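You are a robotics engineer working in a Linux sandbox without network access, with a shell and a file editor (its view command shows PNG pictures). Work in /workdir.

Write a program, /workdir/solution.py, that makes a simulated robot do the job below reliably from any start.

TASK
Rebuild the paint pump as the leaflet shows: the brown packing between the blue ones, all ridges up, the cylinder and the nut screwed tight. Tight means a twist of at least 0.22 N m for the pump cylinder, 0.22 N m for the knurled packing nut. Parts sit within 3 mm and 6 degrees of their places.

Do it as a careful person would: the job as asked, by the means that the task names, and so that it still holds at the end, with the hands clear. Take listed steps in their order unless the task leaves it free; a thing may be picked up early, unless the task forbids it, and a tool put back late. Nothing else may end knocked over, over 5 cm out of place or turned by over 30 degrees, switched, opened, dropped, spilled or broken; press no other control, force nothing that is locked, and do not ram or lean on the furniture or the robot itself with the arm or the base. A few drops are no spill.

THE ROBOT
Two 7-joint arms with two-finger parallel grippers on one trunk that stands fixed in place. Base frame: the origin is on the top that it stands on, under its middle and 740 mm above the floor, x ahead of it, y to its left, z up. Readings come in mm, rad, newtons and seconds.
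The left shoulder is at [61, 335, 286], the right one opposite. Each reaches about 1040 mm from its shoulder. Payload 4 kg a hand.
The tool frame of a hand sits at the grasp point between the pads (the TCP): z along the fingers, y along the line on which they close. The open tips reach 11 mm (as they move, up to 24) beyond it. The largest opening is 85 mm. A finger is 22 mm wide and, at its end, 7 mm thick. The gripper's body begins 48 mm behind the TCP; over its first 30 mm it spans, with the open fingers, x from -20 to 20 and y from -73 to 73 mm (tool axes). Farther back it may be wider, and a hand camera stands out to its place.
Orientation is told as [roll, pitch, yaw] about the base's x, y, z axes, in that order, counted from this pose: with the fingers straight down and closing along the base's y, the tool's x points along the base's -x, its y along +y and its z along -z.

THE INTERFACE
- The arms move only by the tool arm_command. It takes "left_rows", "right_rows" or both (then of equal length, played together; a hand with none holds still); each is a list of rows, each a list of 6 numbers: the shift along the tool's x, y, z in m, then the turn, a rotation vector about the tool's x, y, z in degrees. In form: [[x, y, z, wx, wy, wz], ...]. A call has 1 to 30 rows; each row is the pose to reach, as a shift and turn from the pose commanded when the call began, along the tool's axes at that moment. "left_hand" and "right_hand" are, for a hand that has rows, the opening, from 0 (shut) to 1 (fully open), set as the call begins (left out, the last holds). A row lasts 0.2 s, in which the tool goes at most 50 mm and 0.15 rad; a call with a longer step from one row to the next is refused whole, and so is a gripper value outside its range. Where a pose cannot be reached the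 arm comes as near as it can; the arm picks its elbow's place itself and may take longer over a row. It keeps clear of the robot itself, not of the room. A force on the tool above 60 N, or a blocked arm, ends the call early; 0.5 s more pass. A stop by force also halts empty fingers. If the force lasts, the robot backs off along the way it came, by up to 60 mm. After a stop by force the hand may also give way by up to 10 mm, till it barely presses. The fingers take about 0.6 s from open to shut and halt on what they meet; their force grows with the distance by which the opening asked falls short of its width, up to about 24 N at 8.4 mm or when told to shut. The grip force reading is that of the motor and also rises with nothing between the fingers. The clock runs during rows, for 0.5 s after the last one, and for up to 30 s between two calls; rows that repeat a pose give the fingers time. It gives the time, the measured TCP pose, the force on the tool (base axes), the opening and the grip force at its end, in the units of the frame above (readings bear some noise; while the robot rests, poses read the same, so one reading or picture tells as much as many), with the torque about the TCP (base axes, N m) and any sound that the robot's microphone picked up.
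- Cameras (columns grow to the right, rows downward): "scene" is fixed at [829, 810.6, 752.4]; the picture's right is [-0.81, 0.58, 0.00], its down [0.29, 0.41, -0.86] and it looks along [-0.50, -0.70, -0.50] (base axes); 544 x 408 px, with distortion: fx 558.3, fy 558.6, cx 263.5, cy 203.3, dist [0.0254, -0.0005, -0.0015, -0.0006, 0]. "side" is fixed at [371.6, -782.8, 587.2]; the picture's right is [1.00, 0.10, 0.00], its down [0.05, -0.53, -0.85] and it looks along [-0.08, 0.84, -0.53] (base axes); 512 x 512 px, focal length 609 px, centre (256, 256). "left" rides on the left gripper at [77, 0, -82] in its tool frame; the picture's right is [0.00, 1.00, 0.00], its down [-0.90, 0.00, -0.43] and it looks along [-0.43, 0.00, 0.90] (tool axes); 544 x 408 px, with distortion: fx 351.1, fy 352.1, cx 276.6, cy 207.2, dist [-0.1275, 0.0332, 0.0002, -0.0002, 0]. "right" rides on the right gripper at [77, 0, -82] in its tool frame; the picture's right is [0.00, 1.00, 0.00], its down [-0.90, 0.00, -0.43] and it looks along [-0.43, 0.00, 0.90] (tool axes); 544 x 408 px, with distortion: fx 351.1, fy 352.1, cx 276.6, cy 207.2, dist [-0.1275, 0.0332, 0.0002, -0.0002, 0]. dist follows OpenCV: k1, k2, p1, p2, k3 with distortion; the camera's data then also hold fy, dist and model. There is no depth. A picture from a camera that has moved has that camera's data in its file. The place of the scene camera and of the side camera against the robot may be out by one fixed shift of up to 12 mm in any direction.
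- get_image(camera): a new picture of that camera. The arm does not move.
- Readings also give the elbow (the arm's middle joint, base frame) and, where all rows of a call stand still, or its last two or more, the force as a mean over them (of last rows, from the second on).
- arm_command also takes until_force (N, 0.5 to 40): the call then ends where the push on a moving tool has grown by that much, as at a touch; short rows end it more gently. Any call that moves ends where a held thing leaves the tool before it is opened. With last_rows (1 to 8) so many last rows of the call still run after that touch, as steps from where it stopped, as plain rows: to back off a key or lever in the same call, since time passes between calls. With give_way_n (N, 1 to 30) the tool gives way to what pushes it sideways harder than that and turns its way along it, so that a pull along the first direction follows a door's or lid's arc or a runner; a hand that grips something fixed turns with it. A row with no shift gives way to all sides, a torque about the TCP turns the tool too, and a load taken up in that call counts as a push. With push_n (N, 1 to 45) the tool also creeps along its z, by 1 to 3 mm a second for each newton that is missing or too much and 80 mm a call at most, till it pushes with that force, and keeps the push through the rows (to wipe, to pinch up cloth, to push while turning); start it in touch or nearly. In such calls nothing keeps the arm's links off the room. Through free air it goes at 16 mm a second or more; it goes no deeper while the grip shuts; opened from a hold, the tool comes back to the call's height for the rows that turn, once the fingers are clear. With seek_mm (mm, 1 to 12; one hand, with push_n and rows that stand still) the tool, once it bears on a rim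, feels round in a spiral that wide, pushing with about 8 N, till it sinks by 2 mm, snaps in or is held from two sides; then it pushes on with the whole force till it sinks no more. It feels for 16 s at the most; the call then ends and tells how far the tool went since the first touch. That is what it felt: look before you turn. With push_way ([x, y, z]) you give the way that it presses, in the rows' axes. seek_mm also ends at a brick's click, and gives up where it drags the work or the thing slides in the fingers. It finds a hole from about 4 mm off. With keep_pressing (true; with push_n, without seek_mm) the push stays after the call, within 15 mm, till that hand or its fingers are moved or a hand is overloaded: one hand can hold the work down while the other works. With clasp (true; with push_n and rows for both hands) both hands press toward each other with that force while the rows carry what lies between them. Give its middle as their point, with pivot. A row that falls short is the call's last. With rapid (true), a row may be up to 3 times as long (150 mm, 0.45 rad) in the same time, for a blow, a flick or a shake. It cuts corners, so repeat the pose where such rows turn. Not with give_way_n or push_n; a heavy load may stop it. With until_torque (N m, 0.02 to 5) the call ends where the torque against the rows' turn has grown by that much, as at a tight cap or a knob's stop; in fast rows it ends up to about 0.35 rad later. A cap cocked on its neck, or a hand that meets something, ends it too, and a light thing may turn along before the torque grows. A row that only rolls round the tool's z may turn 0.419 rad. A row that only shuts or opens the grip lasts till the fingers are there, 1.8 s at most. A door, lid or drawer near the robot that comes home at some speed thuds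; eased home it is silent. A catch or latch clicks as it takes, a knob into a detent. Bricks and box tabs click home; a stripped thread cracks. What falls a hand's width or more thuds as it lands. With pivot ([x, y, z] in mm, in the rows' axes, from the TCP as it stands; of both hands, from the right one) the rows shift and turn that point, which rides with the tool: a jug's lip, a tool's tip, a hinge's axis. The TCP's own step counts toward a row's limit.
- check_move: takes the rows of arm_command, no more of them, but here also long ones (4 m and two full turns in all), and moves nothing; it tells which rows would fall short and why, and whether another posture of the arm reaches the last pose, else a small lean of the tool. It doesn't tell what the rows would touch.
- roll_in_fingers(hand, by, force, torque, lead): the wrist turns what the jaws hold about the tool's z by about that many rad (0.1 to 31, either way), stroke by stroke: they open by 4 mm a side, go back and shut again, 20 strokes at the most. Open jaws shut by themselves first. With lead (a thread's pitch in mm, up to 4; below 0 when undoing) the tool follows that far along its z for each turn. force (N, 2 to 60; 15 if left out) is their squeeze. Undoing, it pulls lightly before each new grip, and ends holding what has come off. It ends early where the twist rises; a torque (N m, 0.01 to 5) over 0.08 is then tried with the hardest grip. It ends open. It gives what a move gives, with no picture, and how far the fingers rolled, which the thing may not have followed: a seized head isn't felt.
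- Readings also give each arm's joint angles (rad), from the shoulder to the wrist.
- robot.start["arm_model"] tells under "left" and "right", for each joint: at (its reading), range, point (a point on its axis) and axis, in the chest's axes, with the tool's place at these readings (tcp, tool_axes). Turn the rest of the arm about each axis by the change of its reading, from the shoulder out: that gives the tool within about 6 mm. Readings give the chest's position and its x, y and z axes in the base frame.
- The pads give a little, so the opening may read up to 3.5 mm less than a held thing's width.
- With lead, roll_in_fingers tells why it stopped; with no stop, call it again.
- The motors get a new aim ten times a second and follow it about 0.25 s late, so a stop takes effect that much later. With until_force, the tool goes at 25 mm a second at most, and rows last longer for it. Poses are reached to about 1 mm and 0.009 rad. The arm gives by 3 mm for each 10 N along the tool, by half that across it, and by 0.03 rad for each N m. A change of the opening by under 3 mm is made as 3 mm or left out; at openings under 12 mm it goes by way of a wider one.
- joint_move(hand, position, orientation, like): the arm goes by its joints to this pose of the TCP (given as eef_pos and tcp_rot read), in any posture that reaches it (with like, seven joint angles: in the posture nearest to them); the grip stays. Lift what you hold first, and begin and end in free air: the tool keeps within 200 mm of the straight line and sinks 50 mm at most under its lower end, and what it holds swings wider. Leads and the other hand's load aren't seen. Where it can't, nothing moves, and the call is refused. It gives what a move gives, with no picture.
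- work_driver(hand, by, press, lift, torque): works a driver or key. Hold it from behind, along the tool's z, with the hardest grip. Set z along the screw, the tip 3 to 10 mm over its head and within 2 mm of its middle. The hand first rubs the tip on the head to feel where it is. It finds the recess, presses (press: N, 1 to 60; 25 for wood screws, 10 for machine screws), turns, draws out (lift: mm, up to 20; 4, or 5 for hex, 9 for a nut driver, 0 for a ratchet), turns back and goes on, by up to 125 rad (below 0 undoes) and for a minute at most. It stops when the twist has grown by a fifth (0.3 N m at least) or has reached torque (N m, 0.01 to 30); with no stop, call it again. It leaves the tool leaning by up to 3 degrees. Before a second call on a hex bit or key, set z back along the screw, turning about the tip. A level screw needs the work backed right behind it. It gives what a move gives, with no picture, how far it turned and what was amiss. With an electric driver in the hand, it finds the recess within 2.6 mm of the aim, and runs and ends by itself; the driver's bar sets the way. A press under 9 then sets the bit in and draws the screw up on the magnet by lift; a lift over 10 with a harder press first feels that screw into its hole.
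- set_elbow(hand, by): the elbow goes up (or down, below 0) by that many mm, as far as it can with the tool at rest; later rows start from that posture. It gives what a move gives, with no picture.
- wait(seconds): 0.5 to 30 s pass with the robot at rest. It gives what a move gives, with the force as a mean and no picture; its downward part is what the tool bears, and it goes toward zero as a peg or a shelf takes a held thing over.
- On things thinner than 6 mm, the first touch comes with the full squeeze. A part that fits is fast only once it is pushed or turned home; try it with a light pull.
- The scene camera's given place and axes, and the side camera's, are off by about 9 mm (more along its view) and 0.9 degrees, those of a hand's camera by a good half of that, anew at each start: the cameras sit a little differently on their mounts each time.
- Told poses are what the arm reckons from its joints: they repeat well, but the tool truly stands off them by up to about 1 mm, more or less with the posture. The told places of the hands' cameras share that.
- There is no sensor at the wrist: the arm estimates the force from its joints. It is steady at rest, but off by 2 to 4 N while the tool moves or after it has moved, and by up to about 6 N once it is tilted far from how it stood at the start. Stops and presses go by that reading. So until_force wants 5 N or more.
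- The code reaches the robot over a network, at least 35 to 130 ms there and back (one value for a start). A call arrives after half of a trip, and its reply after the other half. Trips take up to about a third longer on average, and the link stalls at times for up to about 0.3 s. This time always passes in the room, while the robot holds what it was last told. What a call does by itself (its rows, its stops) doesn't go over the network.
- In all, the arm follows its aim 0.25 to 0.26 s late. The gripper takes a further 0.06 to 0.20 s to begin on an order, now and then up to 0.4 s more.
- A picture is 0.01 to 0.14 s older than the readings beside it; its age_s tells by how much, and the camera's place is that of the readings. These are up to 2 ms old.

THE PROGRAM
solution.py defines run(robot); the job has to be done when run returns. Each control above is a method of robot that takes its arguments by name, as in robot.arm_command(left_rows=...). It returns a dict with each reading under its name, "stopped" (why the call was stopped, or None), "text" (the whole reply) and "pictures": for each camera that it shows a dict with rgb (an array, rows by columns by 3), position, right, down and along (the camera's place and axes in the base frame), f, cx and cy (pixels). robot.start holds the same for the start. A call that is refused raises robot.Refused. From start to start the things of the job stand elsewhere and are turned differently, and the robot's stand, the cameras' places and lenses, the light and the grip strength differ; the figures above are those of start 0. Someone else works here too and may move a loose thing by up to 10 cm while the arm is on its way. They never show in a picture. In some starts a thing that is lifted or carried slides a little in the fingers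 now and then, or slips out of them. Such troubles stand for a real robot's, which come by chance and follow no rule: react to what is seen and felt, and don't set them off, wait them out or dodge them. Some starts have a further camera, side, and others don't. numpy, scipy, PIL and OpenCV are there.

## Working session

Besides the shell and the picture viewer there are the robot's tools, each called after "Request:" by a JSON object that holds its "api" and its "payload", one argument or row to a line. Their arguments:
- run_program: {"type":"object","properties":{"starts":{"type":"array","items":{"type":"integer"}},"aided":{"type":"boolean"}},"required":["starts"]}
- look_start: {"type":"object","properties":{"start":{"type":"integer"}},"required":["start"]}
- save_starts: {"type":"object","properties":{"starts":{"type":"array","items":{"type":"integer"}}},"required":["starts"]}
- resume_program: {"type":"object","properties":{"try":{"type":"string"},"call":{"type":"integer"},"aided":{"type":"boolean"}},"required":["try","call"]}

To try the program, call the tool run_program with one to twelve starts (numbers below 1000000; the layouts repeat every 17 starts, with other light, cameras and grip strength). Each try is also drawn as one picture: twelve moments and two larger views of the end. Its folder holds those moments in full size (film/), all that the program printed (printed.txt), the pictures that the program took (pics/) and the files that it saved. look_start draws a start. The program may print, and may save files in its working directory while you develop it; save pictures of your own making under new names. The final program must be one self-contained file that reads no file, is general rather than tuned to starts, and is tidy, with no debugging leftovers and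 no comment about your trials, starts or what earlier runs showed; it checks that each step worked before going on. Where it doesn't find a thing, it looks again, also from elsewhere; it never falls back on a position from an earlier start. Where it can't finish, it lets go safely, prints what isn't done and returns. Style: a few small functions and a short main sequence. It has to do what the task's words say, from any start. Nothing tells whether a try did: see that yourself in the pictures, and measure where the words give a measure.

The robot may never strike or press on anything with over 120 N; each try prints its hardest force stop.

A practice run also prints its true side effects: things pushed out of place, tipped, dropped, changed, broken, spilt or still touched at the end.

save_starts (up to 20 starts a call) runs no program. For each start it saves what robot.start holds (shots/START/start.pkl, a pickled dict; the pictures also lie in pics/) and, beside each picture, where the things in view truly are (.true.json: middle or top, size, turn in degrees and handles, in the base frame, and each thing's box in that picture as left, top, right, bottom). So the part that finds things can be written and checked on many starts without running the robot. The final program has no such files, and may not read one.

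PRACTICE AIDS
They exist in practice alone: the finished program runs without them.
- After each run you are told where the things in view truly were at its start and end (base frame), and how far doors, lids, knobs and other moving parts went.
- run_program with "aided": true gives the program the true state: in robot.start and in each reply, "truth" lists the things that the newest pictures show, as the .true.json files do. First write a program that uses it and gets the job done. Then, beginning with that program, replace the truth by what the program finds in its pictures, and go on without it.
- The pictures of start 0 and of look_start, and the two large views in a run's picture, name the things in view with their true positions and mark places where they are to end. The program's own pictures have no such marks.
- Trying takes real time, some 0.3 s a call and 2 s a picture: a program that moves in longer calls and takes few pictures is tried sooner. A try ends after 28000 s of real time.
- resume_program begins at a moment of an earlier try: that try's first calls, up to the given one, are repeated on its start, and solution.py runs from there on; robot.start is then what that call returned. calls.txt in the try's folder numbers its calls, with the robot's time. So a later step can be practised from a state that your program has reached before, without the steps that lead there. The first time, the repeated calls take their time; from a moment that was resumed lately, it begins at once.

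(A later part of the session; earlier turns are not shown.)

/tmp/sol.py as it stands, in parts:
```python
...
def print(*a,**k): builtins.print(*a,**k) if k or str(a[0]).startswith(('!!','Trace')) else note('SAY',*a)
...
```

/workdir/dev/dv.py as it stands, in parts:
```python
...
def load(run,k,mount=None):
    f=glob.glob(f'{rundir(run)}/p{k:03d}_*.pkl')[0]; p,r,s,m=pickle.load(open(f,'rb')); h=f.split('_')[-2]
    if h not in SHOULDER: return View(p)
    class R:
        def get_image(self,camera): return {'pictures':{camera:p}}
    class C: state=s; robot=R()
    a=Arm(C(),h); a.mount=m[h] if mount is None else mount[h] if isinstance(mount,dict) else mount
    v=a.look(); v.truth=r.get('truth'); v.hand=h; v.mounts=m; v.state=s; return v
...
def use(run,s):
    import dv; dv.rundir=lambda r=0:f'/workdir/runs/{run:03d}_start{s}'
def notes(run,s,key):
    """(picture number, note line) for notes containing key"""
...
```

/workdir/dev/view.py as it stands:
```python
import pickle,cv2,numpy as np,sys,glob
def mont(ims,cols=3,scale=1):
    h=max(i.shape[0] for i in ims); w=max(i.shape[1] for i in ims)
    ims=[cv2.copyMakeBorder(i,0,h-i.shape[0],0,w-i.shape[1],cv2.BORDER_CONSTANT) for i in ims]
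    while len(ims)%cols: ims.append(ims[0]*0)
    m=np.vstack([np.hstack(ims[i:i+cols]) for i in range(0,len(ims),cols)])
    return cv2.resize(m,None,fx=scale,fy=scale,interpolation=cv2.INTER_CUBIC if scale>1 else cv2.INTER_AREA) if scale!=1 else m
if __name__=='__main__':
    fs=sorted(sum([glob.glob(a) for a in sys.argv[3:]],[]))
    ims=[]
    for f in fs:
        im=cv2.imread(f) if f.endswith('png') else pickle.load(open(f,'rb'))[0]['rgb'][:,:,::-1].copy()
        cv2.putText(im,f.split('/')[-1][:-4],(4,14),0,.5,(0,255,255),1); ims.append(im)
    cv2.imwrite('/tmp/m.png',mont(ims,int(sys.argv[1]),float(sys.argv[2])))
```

Request:
{"api": "run_program", "payload": {
  "starts": [75,76,77,78,79,80,81,82]
}}

```text
start 75: the program ran to its end; ended at 833 s after 354 calls; force stops 0; side effects: none; picture: runs/047_start75/film.png
truly, at the start (base frame, mm): valve seat middle [122.0, -222.0, 22.0], turned -49.0 degrees; valve ball middle [76.0, -169.0, 26.0], turned -49.0 degrees; ball guide middle [30.0, -116.0, 21.0], turned -49.0 degrees; black seal middle [156.0, -158.0, 21.0], turned -49.0 degrees; piston rod middle [99.0, -89.0, 70.0], turned -49.0 degrees; green gland middle [337.0, -599.0, 22.0], turned -59.0 degrees; blue packing middle [331.0, -452.0, 21.0], turned -59.0 degrees; brown packing middle [304.0, -543.0, 21.0], turned -59.0 degrees; blue packing middle [364.0, -507.0, 21.0], turned -59.0 degrees; brass gland middle [397.0, -563.0, 23.0], turned -59.0 degrees; pump cylinder middle [336.0, -177.0, 52.0], turned -7.0 degrees; knurled packing nut middle [414.0, -402.0, 13.0], turned -44.0 degrees; packing board middle [334.0, -525.0, 11.0], turned -59.0 degrees; leaflet middle [588.0, -171.0, 133.0], turned -37.0 degrees
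truly, at the end (base frame, mm): valve seat middle [293.0, -314.0, 41.0], turned -37.0 degrees; valve ball middle [226.0, -402.0, 8.0], turned -152.0 degrees; ball guide middle [293.0, -315.0, 56.0], turned 176.0 degrees; black seal middle [293.0, -316.0, 40.0], turned -48.0 degrees; piston rod middle [294.0, -315.0, 133.0], turned -108.0 degrees; green gland middle [337.0, -599.0, 22.0], turned -59.0 degrees; blue packing middle [331.0, -452.0, 21.0], turned -59.0 degrees; brown packing middle [304.0, -543.0, 21.0], turned -59.0 degrees; blue packing middle [364.0, -507.0, 21.0], turned -59.0 degrees; brass gland middle [397.0, -563.0, 23.0], turned -59.0 degrees; pump cylinder middle [293.0, -315.0, 94.0], turned -41.0 degrees; knurled packing nut middle [414.0, -402.0, 13.0], turned -44.0 degrees; packing board middle [334.0, -525.0, 11.0], turned -59.0 degrees; leaflet middle [588.0, -171.0, 133.0], turned -37.0 degrees; valve parts board middle [102.0, -146.0, 15.0], turned -49.0 degrees
!! valve ball the valve ball is not to be found

start 76: the program ran to its end; ended at 995 s after 384 calls; force stops 0; side effects: none; picture: runs/047_start76/film.png
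truly, at the start (base frame, mm): valve seat middle [244.0, -208.0, 22.0], turned 93.0 degrees; valve ball middle [248.0, -278.0, 26.0], turned 93.0 degrees; ball guide middle [252.0, -348.0, 21.0], turned 93.0 degrees; black seal middle [178.0, -237.0, 21.0], turned 93.0 degrees; piston rod middle [181.0, -327.0, 70.0], turned 93.0 degrees; green gland middle [254.0, 257.0, 22.0], turned 93.0 degrees; blue packing middle [192.0, 124.0, 21.0], turned 93.0 degrees; brown packing middle [258.0, 193.0, 21.0], turned 93.0 degrees; blue packing middle [188.0, 189.0, 21.0], turned 93.0 degrees; brass gland middle [184.0, 254.0, 23.0], turned 93.0 degrees; pump cylinder middle [-8.0, -189.0, 52.0], turned 100.0 degrees; knurled packing nut middle [89.0, 56.0, 13.0], turned 72.0 degrees; packing board middle [223.0, 191.0, 11.0], turned 93.0 degrees; valve parts board middle [213.0, -280.0, 15.0], turned 93.0 degrees
truly, at the end (base frame, mm): valve seat middle [116.0, -70.0, 41.0], turned 151.0 degrees; valve ball middle [116.0, -70.0, 49.0], turned 101.0 degrees; ball guide middle [115.0, -70.0, 56.0], turned 170.0 degrees; black seal middle [115.0, -71.0, 40.0], turned 95.0 degrees; piston rod middle [114.0, -70.0, 133.0], turned -75.0 degrees; green gland middle [254.0, 257.0, 22.0], turned 93.0 degrees; blue packing middle [192.0, 124.0, 21.0], turned 93.0 degrees; brown packing middle [258.0, 193.0, 21.0], turned 93.0 degrees; blue packing middle [188.0, 189.0, 21.0], turned 93.0 degrees; brass gland middle [184.0, 254.0, 23.0], turned 93.0 degrees; pump cylinder middle [115.0, -70.0, 94.0], turned 61.0 degrees; knurled packing nut middle [89.0, 56.0, 13.0], turned 72.0 degrees; valve parts board middle [211.0, -278.0, 15.0], turned 94.0 degrees; leaflet middle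 [-183.0, -124.0, 133.0], turned 84.0 degrees; packing board middle [223.0, 191.0, 11.0], turned 93.0 degrees

start 77: the program ran to its end; ended at 830 s after 320 calls; force stops 0; side effects: none; picture: runs/047_start77/film.png
truly, at the start (base frame, mm): valve seat middle [191.0, -196.0, 22.0], turned -44.0 degrees; valve ball middle [141.0, -148.0, 26.0], turned -44.0 degrees; ball guide middle [90.0, -100.0, 21.0], turned -44.0 degrees; black seal middle [220.0, -130.0, 21.0], turned -44.0 degrees; piston rod middle [156.0, -66.0, 70.0], turned -44.0 degrees; green gland middle [410.0, -654.0, 22.0], turned -33.0 degrees; blue packing middle [338.0, -525.0, 21.0], turned -33.0 degrees; brown packing middle [355.0, -619.0, 21.0], turned -33.0 degrees; blue packing middle [392.0, -560.0, 21.0], turned -33.0 degrees; brass gland middle [447.0, -595.0, 23.0], turned -33.0 degrees; pump cylinder middle [357.0, -169.0, 52.0], turned -38.0 degrees; knurled packing nut middle [452.0, -429.0, 13.0], turned -18.0 degrees; packing board middle [374.0, -589.0, 11.0], turned -33.0 degrees; leaflet middle [549.0, -120.0, 133.0], turned -41.0 degrees
truly, at the end (base frame, mm): valve seat middle [294.0, -315.0, 41.0], turned -44.0 degrees; valve ball middle [294.0, -315.0, 49.0], turned -48.0 degrees; ball guide middle [294.0, -315.0, 56.0], turned -43.0 degrees; black seal middle [294.0, -316.0, 40.0], turned -48.0 degrees; piston rod middle [162.0, 66.0, 9.0], turned 46.0 degrees; green gland middle [410.0, -654.0, 22.0], turned -33.0 degrees; blue packing middle [338.0, -525.0, 21.0], turned -33.0 degrees; brown packing middle [355.0, -619.0, 21.0], turned -33.0 degrees; blue packing middle [392.0, -560.0, 21.0], turned -33.0 degrees; brass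 gland middle [447.0, -595.0, 23.0], turned -33.0 degrees; pump cylinder middle [293.0, -315.0, 94.0], turned -83.0 degrees; knurled packing nut middle [452.0, -429.0, 13.0], turned -18.0 degrees; valve parts board middle [164.0, -124.0, 15.0], turned -44.0 degrees; leaflet middle [549.0, -120.0, 133.0], turned -41.0 degrees
!! piston rod the piston rod is not to be found

start 78: the program ran to its end; ended at 818 s after 310 calls; force stops 0; side effects: none; picture: runs/047_start78/film.png
truly, at the start (base frame, mm): valve seat middle [236.0, -225.0, 22.0], turned 100.0 degrees; valve ball middle [248.0, -294.0, 26.0], turned 100.0 degrees; ball guide middle [261.0, -363.0, 21.0], turned 100.0 degrees; black seal middle [173.0, -262.0, 21.0], turned 100.0 degrees; piston rod middle [187.0, -351.0, 70.0], turned 100.0 degrees; green gland middle [233.0, 189.0, 22.0], turned 91.0 degrees; blue packing middle [166.0, 57.0, 21.0], turned 91.0 degrees; brown packing middle [234.0, 124.0, 21.0], turned 91.0 degrees; blue packing middle [164.0, 122.0, 21.0], turned 91.0 degrees; brass gland middle [163.0, 187.0, 23.0], turned 91.0 degrees; pump cylinder middle [-10.0, -188.0, 52.0], turned 115.0 degrees; knurled packing nut middle [84.0, 42.0, 13.0], turned 94.0 degrees; valve parts board middle [214.0, -300.0, 15.0], turned 100.0 degrees
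truly, at the end (base frame, mm): valve seat middle [115.0, -70.0, 41.0], turned 153.0 degrees; valve ball middle [115.0, -70.0, 49.0], turned 139.0 degrees; ball guide middle [115.0, -70.0, 56.0], turned 130.0 degrees; black seal middle [115.0, -70.0, 40.0], turned 86.0 degrees; piston rod middle [168.0, -368.0, 77.0], turned 103.0 degrees; green gland middle [233.0, 189.0, 22.0], turned 91.0 degrees; blue packing middle [166.0, 57.0, 21.0], turned 91.0 degrees; brown packing middle [234.0, 124.0, 21.0], turned 91.0 degrees; blue packing middle [164.0, 122.0, 21.0], turned 91.0 degrees; brass gland middle [163.0, 187.0, 23.0], turned 91.0 degrees; pump cylinder middle [115.0, -70.0, 94.0], turned 114.0 degrees; knurled packing nut middle [84.0, 42.0, 13.0], turned 94.0 degrees; valve parts board middle [214.0, -300.0, 15.0], turned 100.0 degrees; packing board middle [199.0, 123.0, 11.0], turned 91.0 degrees; leaflet middle [-201.0, -73.0, 133.0], turned 94.0 degrees
!! piston rod the piston rod is not to be found

start 79: the program ran to its end; ended at 1399 s after 492 calls; force stops 0; side effects: none; picture: runs/047_start79/film.png
truly, at the start (base frame, mm): valve seat middle [114.0, -237.0, 22.0], turned -64.0 degrees; valve ball middle [84.0, -174.0, 26.0], turned -64.0 degrees; ball guide middle [54.0, -111.0, 21.0], turned -64.0 degrees; black seal middle [165.0, -186.0, 21.0], turned -64.0 degrees; piston rod middle [128.0, -104.0, 70.0], turned -64.0 degrees; green gland middle [374.0, -614.0, 22.0], turned -58.0 degrees; blue packing middle [364.0, -467.0, 21.0], turned -58.0 degrees; brown packing middle [339.0, -559.0, 21.0], turned -58.0 degrees; blue packing middle [399.0, -522.0, 21.0], turned -58.0 degrees; brass gland middle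 [433.0, -577.0, 23.0], turned -58.0 degrees; pump cylinder middle [292.0, -121.0, 52.0], turned -58.0 degrees; knurled packing nut middle [466.0, -418.0, 13.0], turned -34.0 degrees; packing board middle [369.0, -541.0, 11.0], turned -58.0 degrees; leaflet middle [491.0, -99.0, 133.0], turned -42.0 degrees
truly, at the end (base frame, mm): valve seat middle [294.0, -314.0, 41.0], turned -60.0 degrees; valve ball middle [293.0, -51.0, 8.0], turned 151.0 degrees; ball guide middle [293.0, -314.0, 56.0], turned -49.0 degrees; black seal middle [294.0, -315.0, 40.0], turned -65.0 degrees; piston rod middle [115.0, -44.0, 24.0], turned 25.0 degrees; green gland middle [374.0, -614.0, 22.0], turned -58.0 degrees; blue packing middle [364.0, -467.0, 21.0], turned -58.0 degrees; brown packing middle [339.0, -559.0, 21.0], turned -58.0 degrees; blue packing middle [399.0, -522.0, 21.0], turned -58.0 degrees; brass gland middle [433.0, -577.0, 23.0], turned -58.0 degrees; pump cylinder middle [294.0, -315.0, 94.0], turned 168.0 degrees; knurled packing nut middle [466.0, -418.0, 13.0], turned -34.0 degrees; valve parts board middle [109.0, -159.0, 15.0], turned -67.0 degrees
!! valve ball the valve ball is not to be found
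!! piston rod the piston rod is not to be found

start 80: the program ran to its end; ended at 979 s after 372 calls; force stops 0; side effects: none; picture: runs/047_start80/film.png
truly, at the start (base frame, mm): valve seat middle [232.0, -202.0, 22.0], turned 92.0 degrees; valve ball middle [235.0, -272.0, 26.0], turned 92.0 degrees; ball guide middle [237.0, -342.0, 21.0], turned 92.0 degrees; black seal middle [165.0, -229.0, 21.0], turned 92.0 degrees; piston rod middle [166.0, -319.0, 70.0], turned 92.0 degrees; green gland middle [235.0, 213.0, 22.0], turned 117.0 degrees; blue packing middle [231.0, 66.0, 21.0], turned 117.0 degrees; brown packing middle [264.0, 155.0, 21.0], turned 117.0 degrees; blue packing middle [202.0, 124.0, 21.0], turned 117.0 degrees; brass gland middle [172.0, 182.0, 23.0], turned 117.0 degrees; pump cylinder middle [-2.0, -120.0, 52.0], turned 97.0 degrees; knurled packing nut middle [62.0, 95.0, 13.0], turned 116.0 degrees; packing board middle [233.0, 139.0, 11.0], turned 117.0 degrees; valve parts board middle [200.0, -273.0, 15.0], turned 92.0 degrees
truly, at the end (base frame, mm): valve seat middle [115.0, -20.0, 41.0], turned 89.0 degrees; valve ball middle [115.0, -20.0, 49.0], turned -57.0 degrees; ball guide middle [115.0, -20.0, 56.0], turned 62.0 degrees; black seal middle [115.0, -20.0, 40.0], turned 122.0 degrees; piston rod middle [145.0, -330.0, 78.0], turned 94.0 degrees; green gland middle [235.0, 213.0, 22.0], turned 117.0 degrees; blue packing middle [231.0, 66.0, 21.0], turned 117.0 degrees; brown packing middle [264.0, 155.0, 21.0], turned 117.0 degrees; blue packing middle [202.0, 124.0, 21.0], turned 117.0 degrees; brass gland middle [172.0, 182.0, 23.0], turned 117.0 degrees; pump cylinder middle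 [115.0, -20.0, 94.0], turned -150.0 degrees; knurled packing nut middle [62.0, 95.0, 13.0], turned 116.0 degrees; leaflet middle [-189.0, -128.0, 133.0], turned 84.0 degrees; valve parts board middle [200.0, -273.0, 15.0], turned 92.0 degrees
!! piston rod the piston rod is not to be found

start 81: the program ran to its end; ended at 630 s after 311 calls; force stops 0; side effects: none; picture: runs/047_start81/film.png
truly, at the start (base frame, mm): valve seat middle [202.0, -68.0, 22.0], turned 126.0 degrees; valve ball middle [243.0, -125.0, 26.0], turned 126.0 degrees; ball guide middle [283.0, -182.0, 21.0], turned 126.0 degrees; black seal middle [161.0, -128.0, 21.0], turned 126.0 degrees; piston rod middle [212.0, -202.0, 70.0], turned 126.0 degrees; green gland middle [265.0, 350.0, 22.0], turned 98.0 degrees; blue packing middle [214.0, 211.0, 21.0], turned 98.0 degrees; brown packing middle [274.0, 286.0, 21.0], turned 98.0 degrees; blue packing middle [205.0, 276.0, 21.0], turned 98.0 degrees; brass gland middle [196.0, 340.0, 23.0], turned 98.0 degrees; pump cylinder middle [-26.0, -148.0, 52.0], turned 120.0 degrees; knurled packing nut middle [58.0, 213.0, 13.0], turned 82.0 degrees; valve parts board middle [214.0, -145.0, 15.0], turned 126.0 degrees; packing board middle [240.0, 281.0, 11.0], turned 98.0 degrees
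truly, at the end (base frame, mm): valve seat middle [115.0, 30.0, 41.0], turned -150.0 degrees; black seal middle [115.0, 30.0, 40.0], turned -128.0 degrees; piston rod middle [115.0, 30.0, 133.0], turned 137.0 degrees; green gland middle [265.0, 350.0, 22.0], turned 98.0 degrees; blue packing middle [214.0, 211.0, 21.0], turned 98.0 degrees; brown packing middle [274.0, 286.0, 21.0], turned 98.0 degrees; blue packing middle [205.0, 276.0, 21.0], turned 98.0 degrees; brass gland middle [196.0, 340.0, 23.0], turned 98.0 degrees; pump cylinder middle [115.0, 30.0, 94.0], turned 139.0 degrees; knurled packing nut middle [58.0, 213.0, 13.0], turned 82.0 degrees; valve parts board middle [214.0, -145.0, 15.0], turned 126.0 degrees; leaflet middle [-202.0, 38.0, 133.0], turned 99.0 degrees; packing board middle [240.0, 281.0, 11.0], turned 98.0 degrees

start 82: the program ran to its end; ended at 1455 s after 531 calls; force stops 0; side effects: none; picture: runs/047_start82/film.png
truly, at the start (base frame, mm): valve seat middle [262.0, -147.0, 22.0], turned 99.0 degrees; valve ball middle [273.0, -216.0, 26.0], turned 99.0 degrees; ball guide middle [284.0, -286.0, 21.0], turned 99.0 degrees; black seal middle [199.0, -183.0, 21.0], turned 99.0 degrees; piston rod middle [211.0, -272.0, 70.0], turned 99.0 degrees; green gland middle [248.0, 279.0, 22.0], turned 109.0 degrees; blue packing middle [223.0, 134.0, 21.0], turned 109.0 degrees; brown packing middle [269.0, 218.0, 21.0], turned 109.0 degrees; blue packing middle [202.0, 195.0, 21.0], turned 109.0 degrees; brass gland middle [181.0, 257.0, 23.0], turned 109.0 degrees; pump cylinder middle [48.0, -162.0, 52.0], turned 107.0 degrees; knurled packing nut middle [-30.0, 120.0, 13.0], turned 69.0 degrees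; packing board middle [235.0, 207.0, 11.0], turned 109.0 degrees; valve parts board middle [238.0, -222.0, 15.0], turned 99.0 degrees
truly, at the end (base frame, mm): valve seat middle [115.0, 30.0, 41.0], turned 119.0 degrees; valve ball middle [115.0, 30.0, 49.0], turned -179.0 degrees; ball guide middle [116.0, 30.0, 56.0], turned 84.0 degrees; black seal middle [116.0, 30.0, 40.0], turned -126.0 degrees; piston rod middle [115.0, 30.0, 133.0], turned -26.0 degrees; green gland middle [248.0, 279.0, 22.0], turned 109.0 degrees; blue packing middle [223.0, 134.0, 21.0], turned 109.0 degrees; brown packing middle [269.0, 218.0, 21.0], turned 109.0 degrees; blue packing middle [202.0, 195.0, 21.0], turned 109.0 degrees; brass gland middle [181.0, 257.0, 23.0], turned 109.0 degrees; pump cylinder middle [115.0, 30.0, 94.0], turned -136.0 degrees; knurled packing nut middle [-30.0, 120.0, 13.0], turned 69.0 degrees; packing board middle [235.0, 207.0, 11.0], turned 109.0 degrees; leaflet middle [-186.0, 162.0, 133.0], turned 92.0 degrees; valve parts board middle [258.0, -220.0, 15.0], turned 103.0 degrees
```

```bash
cd /workdir; for s in 75 76 77 78 79 80 81 82; do echo "== $s"; grep -E "^   # (DROP|SAY|close|wide|found|!!|rolled)" runs/047_start$s/log.txt | sed -e 's/valve //; s/pump //; s/piston //; s/  */ /g' | cut -c3-130 | awk '/^ ?wide.*\[\] 0/{n++; next} {if(n){print "  ("n" empty wides)"; n=0}; print}' ; done
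```

```text
== 75
 DROP ball [ 81. -172. 117.] [0. 0. 7.] 124.1
 SAY Looking again: dropped on purpose.
 close ball [ 79. -172. 8.] 0.0 3 [ 73.23 -173.23 17. ] 0.0 0.35 0.35
 wide ball [ 79. -172. 10.] [([138.0, -173.0, 17.0], 0.61)] 8
 close ball [ 138. -173. 17.] 0.61 3 [ 137.87 -171.87 17. ] 0.0 0.44 0.44
 close ball [ 220. -178. 8.] 0.5 3 [ 220.33 -178.37 8. ] 0.0 0.46 0.46
 close ball [105. -45. 8.] 0.44 3 [ 220.33 -178.37 8. ] 0.0 0.46 0.46
 close ball [ 170. -119. 8.] 0.44 3 [ 220.33 -178.37 8. ] 0.0 0.46 0.46
 close ball [124. -66. 8.] 0.44 2 [ 220.33 -178.37 8. ] 0.0 0.46 0.46
 close ball [ 175. -148. 17.] 0.43 3 [ 220.33 -178.37 8. ] 0.0 0.46 0.46
 wide ball [ 279. -172. 10.] [([139.0, -173.0, 17.0], 0.59)] 3
 wide ball [179. 2. 10.] [([102.0, -37.0, 8.0], 0.39)] 2
 wide ball [-21. 2. 10.] [([91.0, -28.0, 8.0], 0.45)] 1
 close ball [ 91. -28. 8.] 0.45 2 [61.77 -2.79 26. ] 0.0 0.54 0.54
 found ball [61.77 -2.79 26. ] [0. 0. 1.]
 SAY Looking again: no hand can take the ball where it seems to lie.
 close ball [62. -3. 26.] 0.54 2 [48.63 25.47 8. ] 0.0 0.61 0.61
  (1 empty wides)
 found ball [48.63 25.47 8. ] [0. 0. 1.]
 SAY Looking again: no hand can take the ball where it seems to lie.
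 close ball [49. 25. 8.] 0.61 2 [45.47 30.74 8. ] 0.0 0.59 0.49
 !! ball the valve ball is not to be found
 DROP cylinder [ 336. -188. 141.] [ -3. -10. 0.] 601.6
 SAY Looking again: dropped on purpose.
 close cylinder [ 326. -218. 52.] 0.0 3 [ 331.67 -195.5 53.3 ] 0.0 0.79 0.79
 found cylinder [ 331.67 -195.5 52. ] [0. 0. 1.]
 DROP rod [ 99. -89. 63.] [0. 0. 9.] 775.1
 SAY Looking again: dropped on purpose.
 close rod [ 99. -89. 61.] 0.0 3 [ 99.05 -88.67 70.77] 0.0 0.72 0.72
 found rod [ 99.05 -88.67 70. ] [ 0. -0. 1.]
== 76
 DROP ball [ 166. -175. 109.] [-3. 7. 0.] 140.4
 SAY Looking again: dropped on purpose.
 close ball [ 156. -154. 8.] 0.0 3 [ 163.07 -168.97 8. ] 0.0 0.69 0.69
 found ball [ 163.07 -168.97 8. ] [0. 0. 1.]
 DROP cylinder [ 75. -123. 135.] [4. 5. 0.] 272.7
 SAY Looking again: dropped on purpose.
 close cylinder [ 86. -108. 52.] 0.0 3 [ 74.55 -110.98 52.36] 0.0 0.27 0.27
 wide cylinder [ 86. -108. 10.] [([45.0, -226.0, 22.0], 0.49)] 8
 close cylinder [ 45. -226. 22.] 0.49 2 [ 45.75 -225.82 22.36] 1.63 0.5 0.5
 found cylinder [ 45.75 -225.82 22.53] [-0.31 -0.95 -0.05]
 close cylinder [251. -61. -0.] 0.0 3 [248.93 -61.14 22.15] 1.63 0.51 0.51
 wide cylinder [251. -9. 10.] [([249.0, -61.0, 22.0], 0.47)] 5
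 found cylinder [248.93 -61.14 22.45] [ 0. -1. -0.06]
 close cylinder [248. -55. 52.] 0.0 3 [246.61 -55.84 52.8 ] 0.0 0.81 0.81
 found cylinder [246.61 -55.84 52. ] [-0. -0. 1.]
 DROP rod [ 178. -255. 165.] [-3. 9. 0.] 669.6
 SAY Looking again: dropped on purpose.
 close rod [ 164. -229. 61.] 0.0 3 [ 144.26 -239.22 7.37] 1.58 0.41 0.41
 wide rod [ 164. -229. 10.] [([185.0, -405.0, 10.0], 0.48)] 12
 close rod [ 185. -405. 10.] 0.48 3 [ 184.28 -402.9 9.53] 1.69 0.56 0.56
 close rod [ 177. -379. 9.] 0.43 2 [ 184.28 -402.9 9.53] 1.69 0.56 0.56
 close rod [ 145. -239. 8.] 0.42 3 [ 184.28 -402.9 9.53] 1.69 0.56 0.56
 wide rod [ 364. -229. 10.] [([213.0, -181.0, 10.0], 0.41)] 4
 close rod [ 213. -181. 10.] 0.41 3 [ 184.28 -402.9 9.53] 1.69 0.56 0.56
 found rod [ 184.28 -402.9 13.78] [ 0.24 -0.96 -0.12]
 close rod [248. -1. 61.] 0.0 3 [248.44 -1.8 60.95] 0.0 0.79 0.79
 found rod [248.44 -1.8 61.02] [0. 0. 1.]
== 77
 DROP ball [ 140. -148. 118.] [0. 0. 4.] 126.4
 SAY Looking again: dropped on purpose.
 close ball [ 140. -148. 8.] 0.0 3 [ 139.7 -148.37 26. ] 0.0 0.67 0.67
 found ball [ 139.7 -148.37 26. ] [0. 0. 1.]
 DROP cylinder [ 344. -231. 139.] [-2. -4. 0.] 267.5
 SAY Looking again: dropped on purpose.
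 close cylinder [ 337. -243. 52.] 0.0 3 [ 341.45 -233.54 52.55] 0.0 0.8 0.8
 found cylinder [ 341.45 -233.54 52. ] [-0. -0. 1.]
 DROP rod [ 229. -110. 157.] [ 0. -1. 0.] 434.7
 SAY Looking again: dropped on purpose.
 close rod [ 228. -112. 61.] 0.0 3 [ 240.03 -107.81 10.15] 1.65 0.43 0.43
 wide rod [ 228. -112. 10.] [([302.0, 1.0, 7.0], 0.59)] 11
 close rod [302. 1. 7.] 0.59 3 [294.89 -10.97 8.23] 1.61 0.65 0.65
 found rod [294.89 -10.97 9.08] [ 0.46 0.88 -0.04]
 SAY Trying another way: the left arm finds no clear way.
 SAY Trying another way: the left arm finds no clear way.
 SAY Trying another way: the left arm finds no clear way.
 SAY Trying another way: the left arm finds no clear way.
 SAY Trying another way: the left arm finds no clear way.
 close rod [172. 76. -0.] 0.0 3 [172.14 71.61 7.42] 1.6 0.57 0.57
 wide rod [172. 15. 10.] [([172.0, 73.0, 7.0], 0.58)] 16
 found rod [172.14 71.61 8.8 ] [ 0. 1. -0.03]
 close rod [163. 77. -0.] 0.0 3 [162.36 74.43 10.04] 1.59 0.62 0.62
 wide rod [194. 25. 10.] [([162.0, 76.0, 9.0], 0.66)] 14
 found rod [162.36 74.43 8.95] [-0.5 0.87 -0.02]
 close rod [159. 65. -0.] 0.0 3 [161.81 67.15 9.73] 1.59 0.58 0.58
 !! rod the piston rod is not to be found
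== 78
 DROP ball [ 182. -208. 114.] [-0. 0. 0.] 143.9
 SAY Looking again: dropped on purpose.
 close ball [ 182. -208. 8.] 0.0 3 [ 182.87 -207.9 17. ] 0.0 0.68 0.68
 found ball [ 182.87 -207.9 17. ] [0. 0. 1.]
 DROP cylinder [ -11. -187. 75.] [0. 0. 9.] 296.4
 SAY Looking again: dropped on purpose.
 close cylinder [ -11. -188. 52.] 0.0 3 [ -10.68 -187.5 53.62] 0.0 0.8 0.8
 found cylinder [ -10.68 -187.5 52. ] [ 0. -0. 1.]
 DROP rod [ 190. -348. 74.] [0. 0. 7.] 481.2
 SAY Looking again: dropped on purpose.
 close rod [ 189. -349. 61.] 0.0 4 [ 169.85 -294.65 40.11] 1.56 0.37 0.37
 wide rod [ 189. -349. 10.] [([366.0, -406.0, 9.0], 0.47)] 5
 close rod [ 366. -406. 9.] 0.47 3 [ 374.96 -393.74 11.66] 1.62 0.4 0.4
 close rod [ 366. -285. 9.] 0.44 3 [ 374.96 -393.74 11.66] 1.62 0.4 0.4
 wide rod [ 389. -349. 10.] [([240.0, -395.0, 10.0], 0.39)] 4
 close rod [ 240. -395. 10.] 0.39 3 [ 374.96 -393.74 11.66] 1.62 0.4 0.4
 wide rod [ 289. -176. 10.] [([165.0, -80.0, 13.0], 0.48)] 10
 close rod [165. -80. 13.] 0.48 3 [165.43 -67.99 15.55] 1.52 0.4 0.4
 close rod [165. -49. 13.] 0.41 3 [162.89 -44.43 8.83] 1.57 0.42 0.42
 close rod [172. -65. 22.] 0.41 3 [164.43 -78.55 12.82] 1.7 0.46 0.46
 wide rod [ 89. -176. 10.] [([144.0, -266.0, 9.0], 0.4)] 1
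 close rod [ 144. -266. 9.] 0.4 2 [164.43 -78.55 12.82] 1.7 0.46 0.46
 !! rod the piston rod is not to be found
== 79
 DROP ball [ 82. -176. 68.] [0. 0. 2.] 125.2
 SAY Looking again: dropped on purpose.
 close ball [ 82. -176. 8.] 0.0 3 [ 82.67 -178.67 17. ] 0.0 0.28 0.28
 wide ball [ 82. -176. 10.] [([146.0, -199.0, 17.0], 0.46)] 2
 close ball [ 146. -199. 17.] 0.46 3 [ 145.47 -198.7 17. ] 0.0 0.43 0.43
 close ball [ 174. -119. 8.] 0.39 3 [ 145.47 -198.7 17. ] 0.0 0.43 0.43
 wide ball [ 282. -176. 10.] [([145.0, -196.0, 17.0], 0.47)] 1
 wide ball [182. -2. 10.] [([284.0, -59.0, 8.0], 0.51)] 1
 close ball [284. -59. 8.] 0.51 2 [284.93 -58.46 8. ] 0.0 0.54 0.54
  (1 empty wides)
 found ball [284.93 -58.46 8. ] [0. 0. 1.]
 SAY Trying another way: the fingers missed the ball.
 close ball [285. -58. 8.] 0.48 2 [291.1 -53.16 8. ] 0.0 0.56 0.56
 wide ball [285. -58. 10.] [([291.0, -54.0, 8.0], 0.53)] 1
 found ball [291.1 -53.16 8. ] [0. 0. 1.]
 SAY Looking again: no hand can take the ball where it seems to lie.
 close ball [291. -53. 8.] 0.56 2 [320.9 -81.63 17. ] 0.0 0.39 0.39
 wide ball [291. -53. 10.] [([145.0, -199.0, 17.0], 0.43)] 4
 close ball [ 145. -199. 17.] 0.43 3 [ 145.3 -198.19 17. ] 0.0 0.44 0.44
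 close ball [167. -99. 8.] 0.4 3 [ 145.3 -198.19 17. ] 0.0 0.44 0.44
 close ball [144. -51. 8.] 0.38 3 [ 145.3 -198.19 17. ] 0.0 0.44 0.44
 !! ball the valve ball is not to be found
 DROP cylinder [ 292. -122. 75.] [0. 0. 8.] 588.9
 SAY Looking again: dropped on purpose.
 close cylinder [ 292. -121. 52.] 0.0 3 [ 246.25 -173.38 30.66] 1.73 0.23 0.23
 wide cylinder [ 292. -121. 10.] [([255.0, -230.0, 24.0], 0.45)] 7
 close cylinder [ 255. -230. 24.] 0.45 3 [ 256. -229.64 22.87] 1.63 0.55 0.55
 found cylinder [ 256. -229.64 22.39] [-0.75 -0.65 -0.06]
 close cylinder [ 254. -451. 50.] 0.0 3 [ 264.29 -442. 52.37] 0.0 0.8 0.8
 found cylinder [ 264.29 -442. 52. ] [0. 0. 1.]
 DROP rod [ 124. -105. 122.] [0. 0. 7.] 901.1
 SAY Looking again: dropped on purpose.
 close rod [ 124. -105. 61.] 0.0 3 [149.53 -92.82 7.56] 1.57 0.39 0.39
 wide rod [ 124. -105. 10.] [([129.0, -43.0, 8.0], 0.45)] 12
 close rod [129. -43. 8.] 0.45 3 [117.11 -46.24 12.68] 1.67 0.42 0.42
 close rod [150. -95. 8.] 0.4 3 [117.11 -46.24 12.68] 1.67 0.42 0.42
 close rod [ 150. -266. 9.] 0.4 3 [117.11 -46.24 12.68] 1.67 0.42 0.42
 close rod [115. -37. 9.] 0.39 3 [117.11 -46.24 12.68] 1.67 0.42 0.42
 close rod [ 242. -272. 13.] 0.39 3 [117.11 -46.24 12.68] 1.67 0.42 0.42
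  (1 empty wides)
 wide rod [224. 69. 10.] [([168.0, -87.0, 13.0], 0.39)] 2
 close rod [168. -87. 13.] 0.39 3 [117.11 -46.24 12.68] 1.67 0.42 0.42
 wide rod [24. 69. 10.] [([-44.0, -26.0, 31.0], 0.43)] 6
 close rod [-44. -26. 31.] 0.43 2 [117.11 -46.24 12.68] 1.67 0.42 0.42
 close rod [-65. -12. 50.] 0.41 2 [117.11 -46.24 12.68] 1.67 0.42 0.42
 close rod [-84. -14. 47.] 0.39 2 [117.11 -46.24 12.68] 1.67 0.42 0.42
 !! rod the piston rod is not to be found
== 80
 DROP ball [ 171. -170. 115.] [-1. 3. 0.] 130.8
 SAY Looking again: dropped on purpose.
 close ball [ 168. -162. 8.] 0.0 3 [ 163.1 -134.77 8. ] 0.0 0.66 0.66
 wide ball [ 168. -162. 10.] [([164.0, -135.0, 8.0], 0.41)] 1
 found ball [ 163.1 -134.77 8. ] [0. 0. 1.]
 DROP cylinder [ 70. -72. 132.] [3. 4. 0.] 272.8
 SAY Looking again: dropped on purpose.
 close cylinder [ 78. -61. 52.] 0.0 3 [ 51.35 -46.73 59.77] 0.0 0.24 0.24
 wide cylinder [ 78. -61. 10.] [([-46.0, -127.0, 21.0], 0.45)] 5
 close cylinder [ -46. -127. 21.] 0.45 3 [ -45.83 -127.04 21.43] 1.63 0.58 0.58
 found cylinder [ -45.83 -127.04 22.21] [-0.54 -0.84 -0.06]
 close cylinder [239. -46. -0.] 0.0 3 [240.28 -44.13 21.79] 1.63 0.58 0.58
 found cylinder [240.28 -44.13 22.34] [-0.71 -0.71 -0.06]
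 close cylinder [245. -74. 52.] 0.0 3 [245.75 -74.11 52.22] 0.0 0.81 0.81
 found cylinder [245.75 -74.11 52. ] [-0. 0. 1.]
 DROP rod [ 169. -317. 67.] [0. 0. 4.] 613.6
 SAY Looking again: dropped on purpose.
 close rod [ 170. -316. 61.] 0.0 3 [ 194.58 -371.04 5.64] 1.57 0.35 0.35
  (2 empty wides)
 wide rod [ 270. -143. 10.] [([270.0, 47.0, 13.0], 0.42)] 2
 close rod [270. 47. 13.] 0.42 3 [265.73 46.57 9. ] 1.58 0.4 0.4
 close rod [ 135. -231. 6.] 0.4 3 [ 136.39 -229.57 7.18] 1.57 0.4 0.4
 wide rod [ 70. -143. 10.] [([136.0, -231.0, 10.0], 0.47)] 13
 close rod [ 65. -29. 15.] 0.4 2 [ 59.25 -19.51 10.9 ] 1.53 0.4 0.4
 close rod [116. -83. 8.] 0.39 2 [ 59.25 -19.51 10.9 ] 1.53 0.4 0.4
 close rod [ 189. -175. 11.] 0.39 3 [ 59.25 -19.51 10.9 ] 1.53 0.4 0.4
 close rod [ 61. -62. 24.] 0.38 2 [ 59.25 -19.51 10.9 ] 1.53 0.4 0.4
 close rod [ -97. -160. 23.] 0.38 3 [ 59.25 -19.51 10.9 ] 1.53 0.4 0.4
 !! rod the piston rod is not to be found
== 81
 DROP ball [ 242. -125. 106.] [0. 0. 6.] 150.8
 SAY Looking again: dropped on purpose.
 close ball [ 242. -125. 8.] 0.0 3 [ 241.43 -124.9 26. ] 0.0 0.7 0.7
 found ball [ 241.43 -124.9 26. ] [0. 0. 1.]
 DROP cylinder [ -26. -148. 125.] [0. 0. 8.] 323.0
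 SAY Looking again: dropped on purpose.
 close cylinder [ -26. -149. 52.] 0.0 3 [ -24.88 -146.4 52.61] 0.0 0.84 0.84
 found cylinder [ -24.88 -146.4 52. ] [-0. -0. 1.]
 DROP rod [ 212. -201. 126.] [0. 0. 3.] 535.8
 SAY Looking again: dropped on purpose.
 close rod [ 212. -202. 61.] 0.0 3 [ 211.57 -201.8 70.38] 0.0 0.63 0.63
 wide rod [ 212. -202. 10.] [([211.0, -201.0, 70.0], 0.52)] 5
 found rod [ 211.57 -201.8 70. ] [ 0. -0. 1.]
== 82
 DROP ball [ 253. -198. 130.] [-5. 8. 0.] 140.4
 SAY Looking again: dropped on purpose.
 close ball [ 239. -175. 8.] 0.0 3 [ 248.57 -189. 17. ] 0.0 0.63 0.63
 wide ball [ 239. -175. 10.] [([249.0, -189.0, 17.0], 0.61)] 7
 close ball [ 249. -189. 17.] 0.61 3 [ 248.37 -189.03 17. ] 0.0 0.66 0.66
 found ball [ 248.37 -189.03 17. ] [0. 0. 1.]
 SAY Looking again: the part slipped out of the left hand.
 close cylinder [ 47. -162. 52.] 0.0 3 [ 48.45 -93.92 24.29] 1.64 0.33 0.33
 wide cylinder [ 47. -162. 10.] [([58.0, -90.0, 22.0], 0.55)] 8
 close cylinder [ 58. -90. 22.] 0.55 3 [ 58.66 -90.54 21.89] 1.62 0.59 0.59
 found cylinder [ 58.66 -90.54 22.67] [-0.29 0.96 -0.05]
 close cylinder [110. -95. -0.] 0.0 3 [109.59 -94.06 21.52] 1.62 0.57 0.57
 found cylinder [109.59 -94.06 22.66] [-0.01 1. -0.05]
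 SAY Looking again: the part slipped out of the right hand.
 close cylinder [174. -92. 52.] 0.0 3 [ 206.7 -138.03 21.16] 1.55 0.33 0.33
 wide cylinder [174. -92. 10.] [([61.0, -86.0, 23.0], 0.5)] 5
 close cylinder [ 61. -86. 23.] 0.5 3 [ 59.96 -85.57 22.25] 1.62 0.55 0.55
 found cylinder [ 59.96 -85.57 22.92] [-1. 0.03 -0.04]
 close cylinder [118. -91. 0.] 0.0 3 [118.29 -90.91 21.46] 1.62 0.6 0.6
 found cylinder [118.29 -90.91 22.6 ] [-0.87 -0.5 -0.05]
 close cylinder [113. -94. 52.] 0.0 3 [107.47 -92.48 52.67] 0.0 0.83 0.83
 found cylinder [107.47 -92.48 52. ] [-0. 0. 1.]
 DROP cylinder [107. -93. 96.] [0. 0. 9.] 758.5
 SAY Looking again: dropped on purpose.
 close cylinder [108. -92. 52.] 0.0 3 [107.69 -92.44 52.5 ] 0.0 0.8 0.8
 found cylinder [107.69 -92.44 52. ] [-0. 0. 1.]
 DROP rod [ 187. -208. 179.] [-2. 7. 0.] 986.9
 SAY Looking again: dropped on purpose.
 close rod [ 181. -187. 61.] 0.0 3 [ 169.38 -188.35 8.53] 1.58 0.39 0.39
 wide rod [ 181. -187. 10.] [([150.0, -298.0, 5.0], 0.53)] 9
 close rod [ 150. -298. 5.] 0.53 2 [ 153.7 -301.92 6.88] 1.61 0.5 0.5
 close rod [109. -34. 12.] 0.45 3 [ 153.7 -301.92 6.88] 1.61 0.5 0.5
 close rod [ 169. -300. 17.] 0.41 3 [ 154.65 -301.32 8.68] 1.58 0.6 0.6
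 found rod [ 154.65 -301.32 9.48] [-0.1 -1. -0.01]
 close rod [250. -16. -0.] 0.0 3 [249.23 -13.84 7.18] 1.57 0.54 0.54
 wide rod [266. 43. 10.] [([249.0, -14.0, 6.0], 0.53)] 8
 close rod [164. 20. 12.] 0.48 3 [249.23 -13.84 7.18] 1.57 0.54 0.54
 wide rod [466. 43. 10.] [([410.0, -87.0, 46.0], 0.46)] 5
 close rod [410. -87. 46.] 0.46 3 [249.23 -13.84 7.18] 1.57 0.54 0.54
 close rod [414. 167. 50.] 0.39 3 [249.23 -13.84 7.18] 1.57 0.54 0.54
 wide rod [366. 216. 10.] [([374.0, 296.0, 9.0], 0.41)] 1
 close rod [374. 296. 9.] 0.41 3 [249.23 -13.84 7.18] 1.57 0.54 0.54
 found rod [249.23 -13.84 9.94] [-0.26 -0.97 -0. ]
 close rod [264. -23. 61.] 0.0 3 [263.97 -23.62 61.39] 0.0 0.77 0.77
 found rod [263.97 -23.62 61. ] [-0. -0. 1.]
```

```bash
cd /workdir && python3 - <<'E'
import sys; sys.path.insert(0,'dev')
from dv import *
ims=[]
for s in (78,80,79):
    use(47,s)
    n=notes(47,s,'DROP piston')[0][0]; print(s,n,notes(47,s,'close piston')[0],notes(47,s,'wide piston')[0])
    for k in (n+1,n+2,n+3,n+5):
        v=load(47,k); ims.append(v.rgb[:,:,::-1].copy())
cv2.imwrite('/tmp/m.png',mont(ims,4,0.7))
E
```

```text
78 51 (55, 'close piston rod [ 189. -349.   61.] 0.0 4 [ 169.85 -294.65   40.11] 1.56 0.37 0.37') (58, 'wide piston rod [ 189. -349.   10.] [([366.0, -406.0, 9.0], 0.47)] 5')
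80 70 (73, 'close piston rod [ 170. -316.   61.] 0.0 3 [ 194.58 -371.04    5.64] 1.57 0.35 0.35') (75, 'wide piston rod [ 170. -316.   10.] [] 0')
79 100 (103, 'close piston rod [ 124. -105.   61.] 0.0 3 [149.53 -92.82   7.56] 1.57 0.39 0.39') (106, 'wide piston rod [ 124. -105.   10.] [([129.0, -43.0, 8.0], 0.45)] 12')
```

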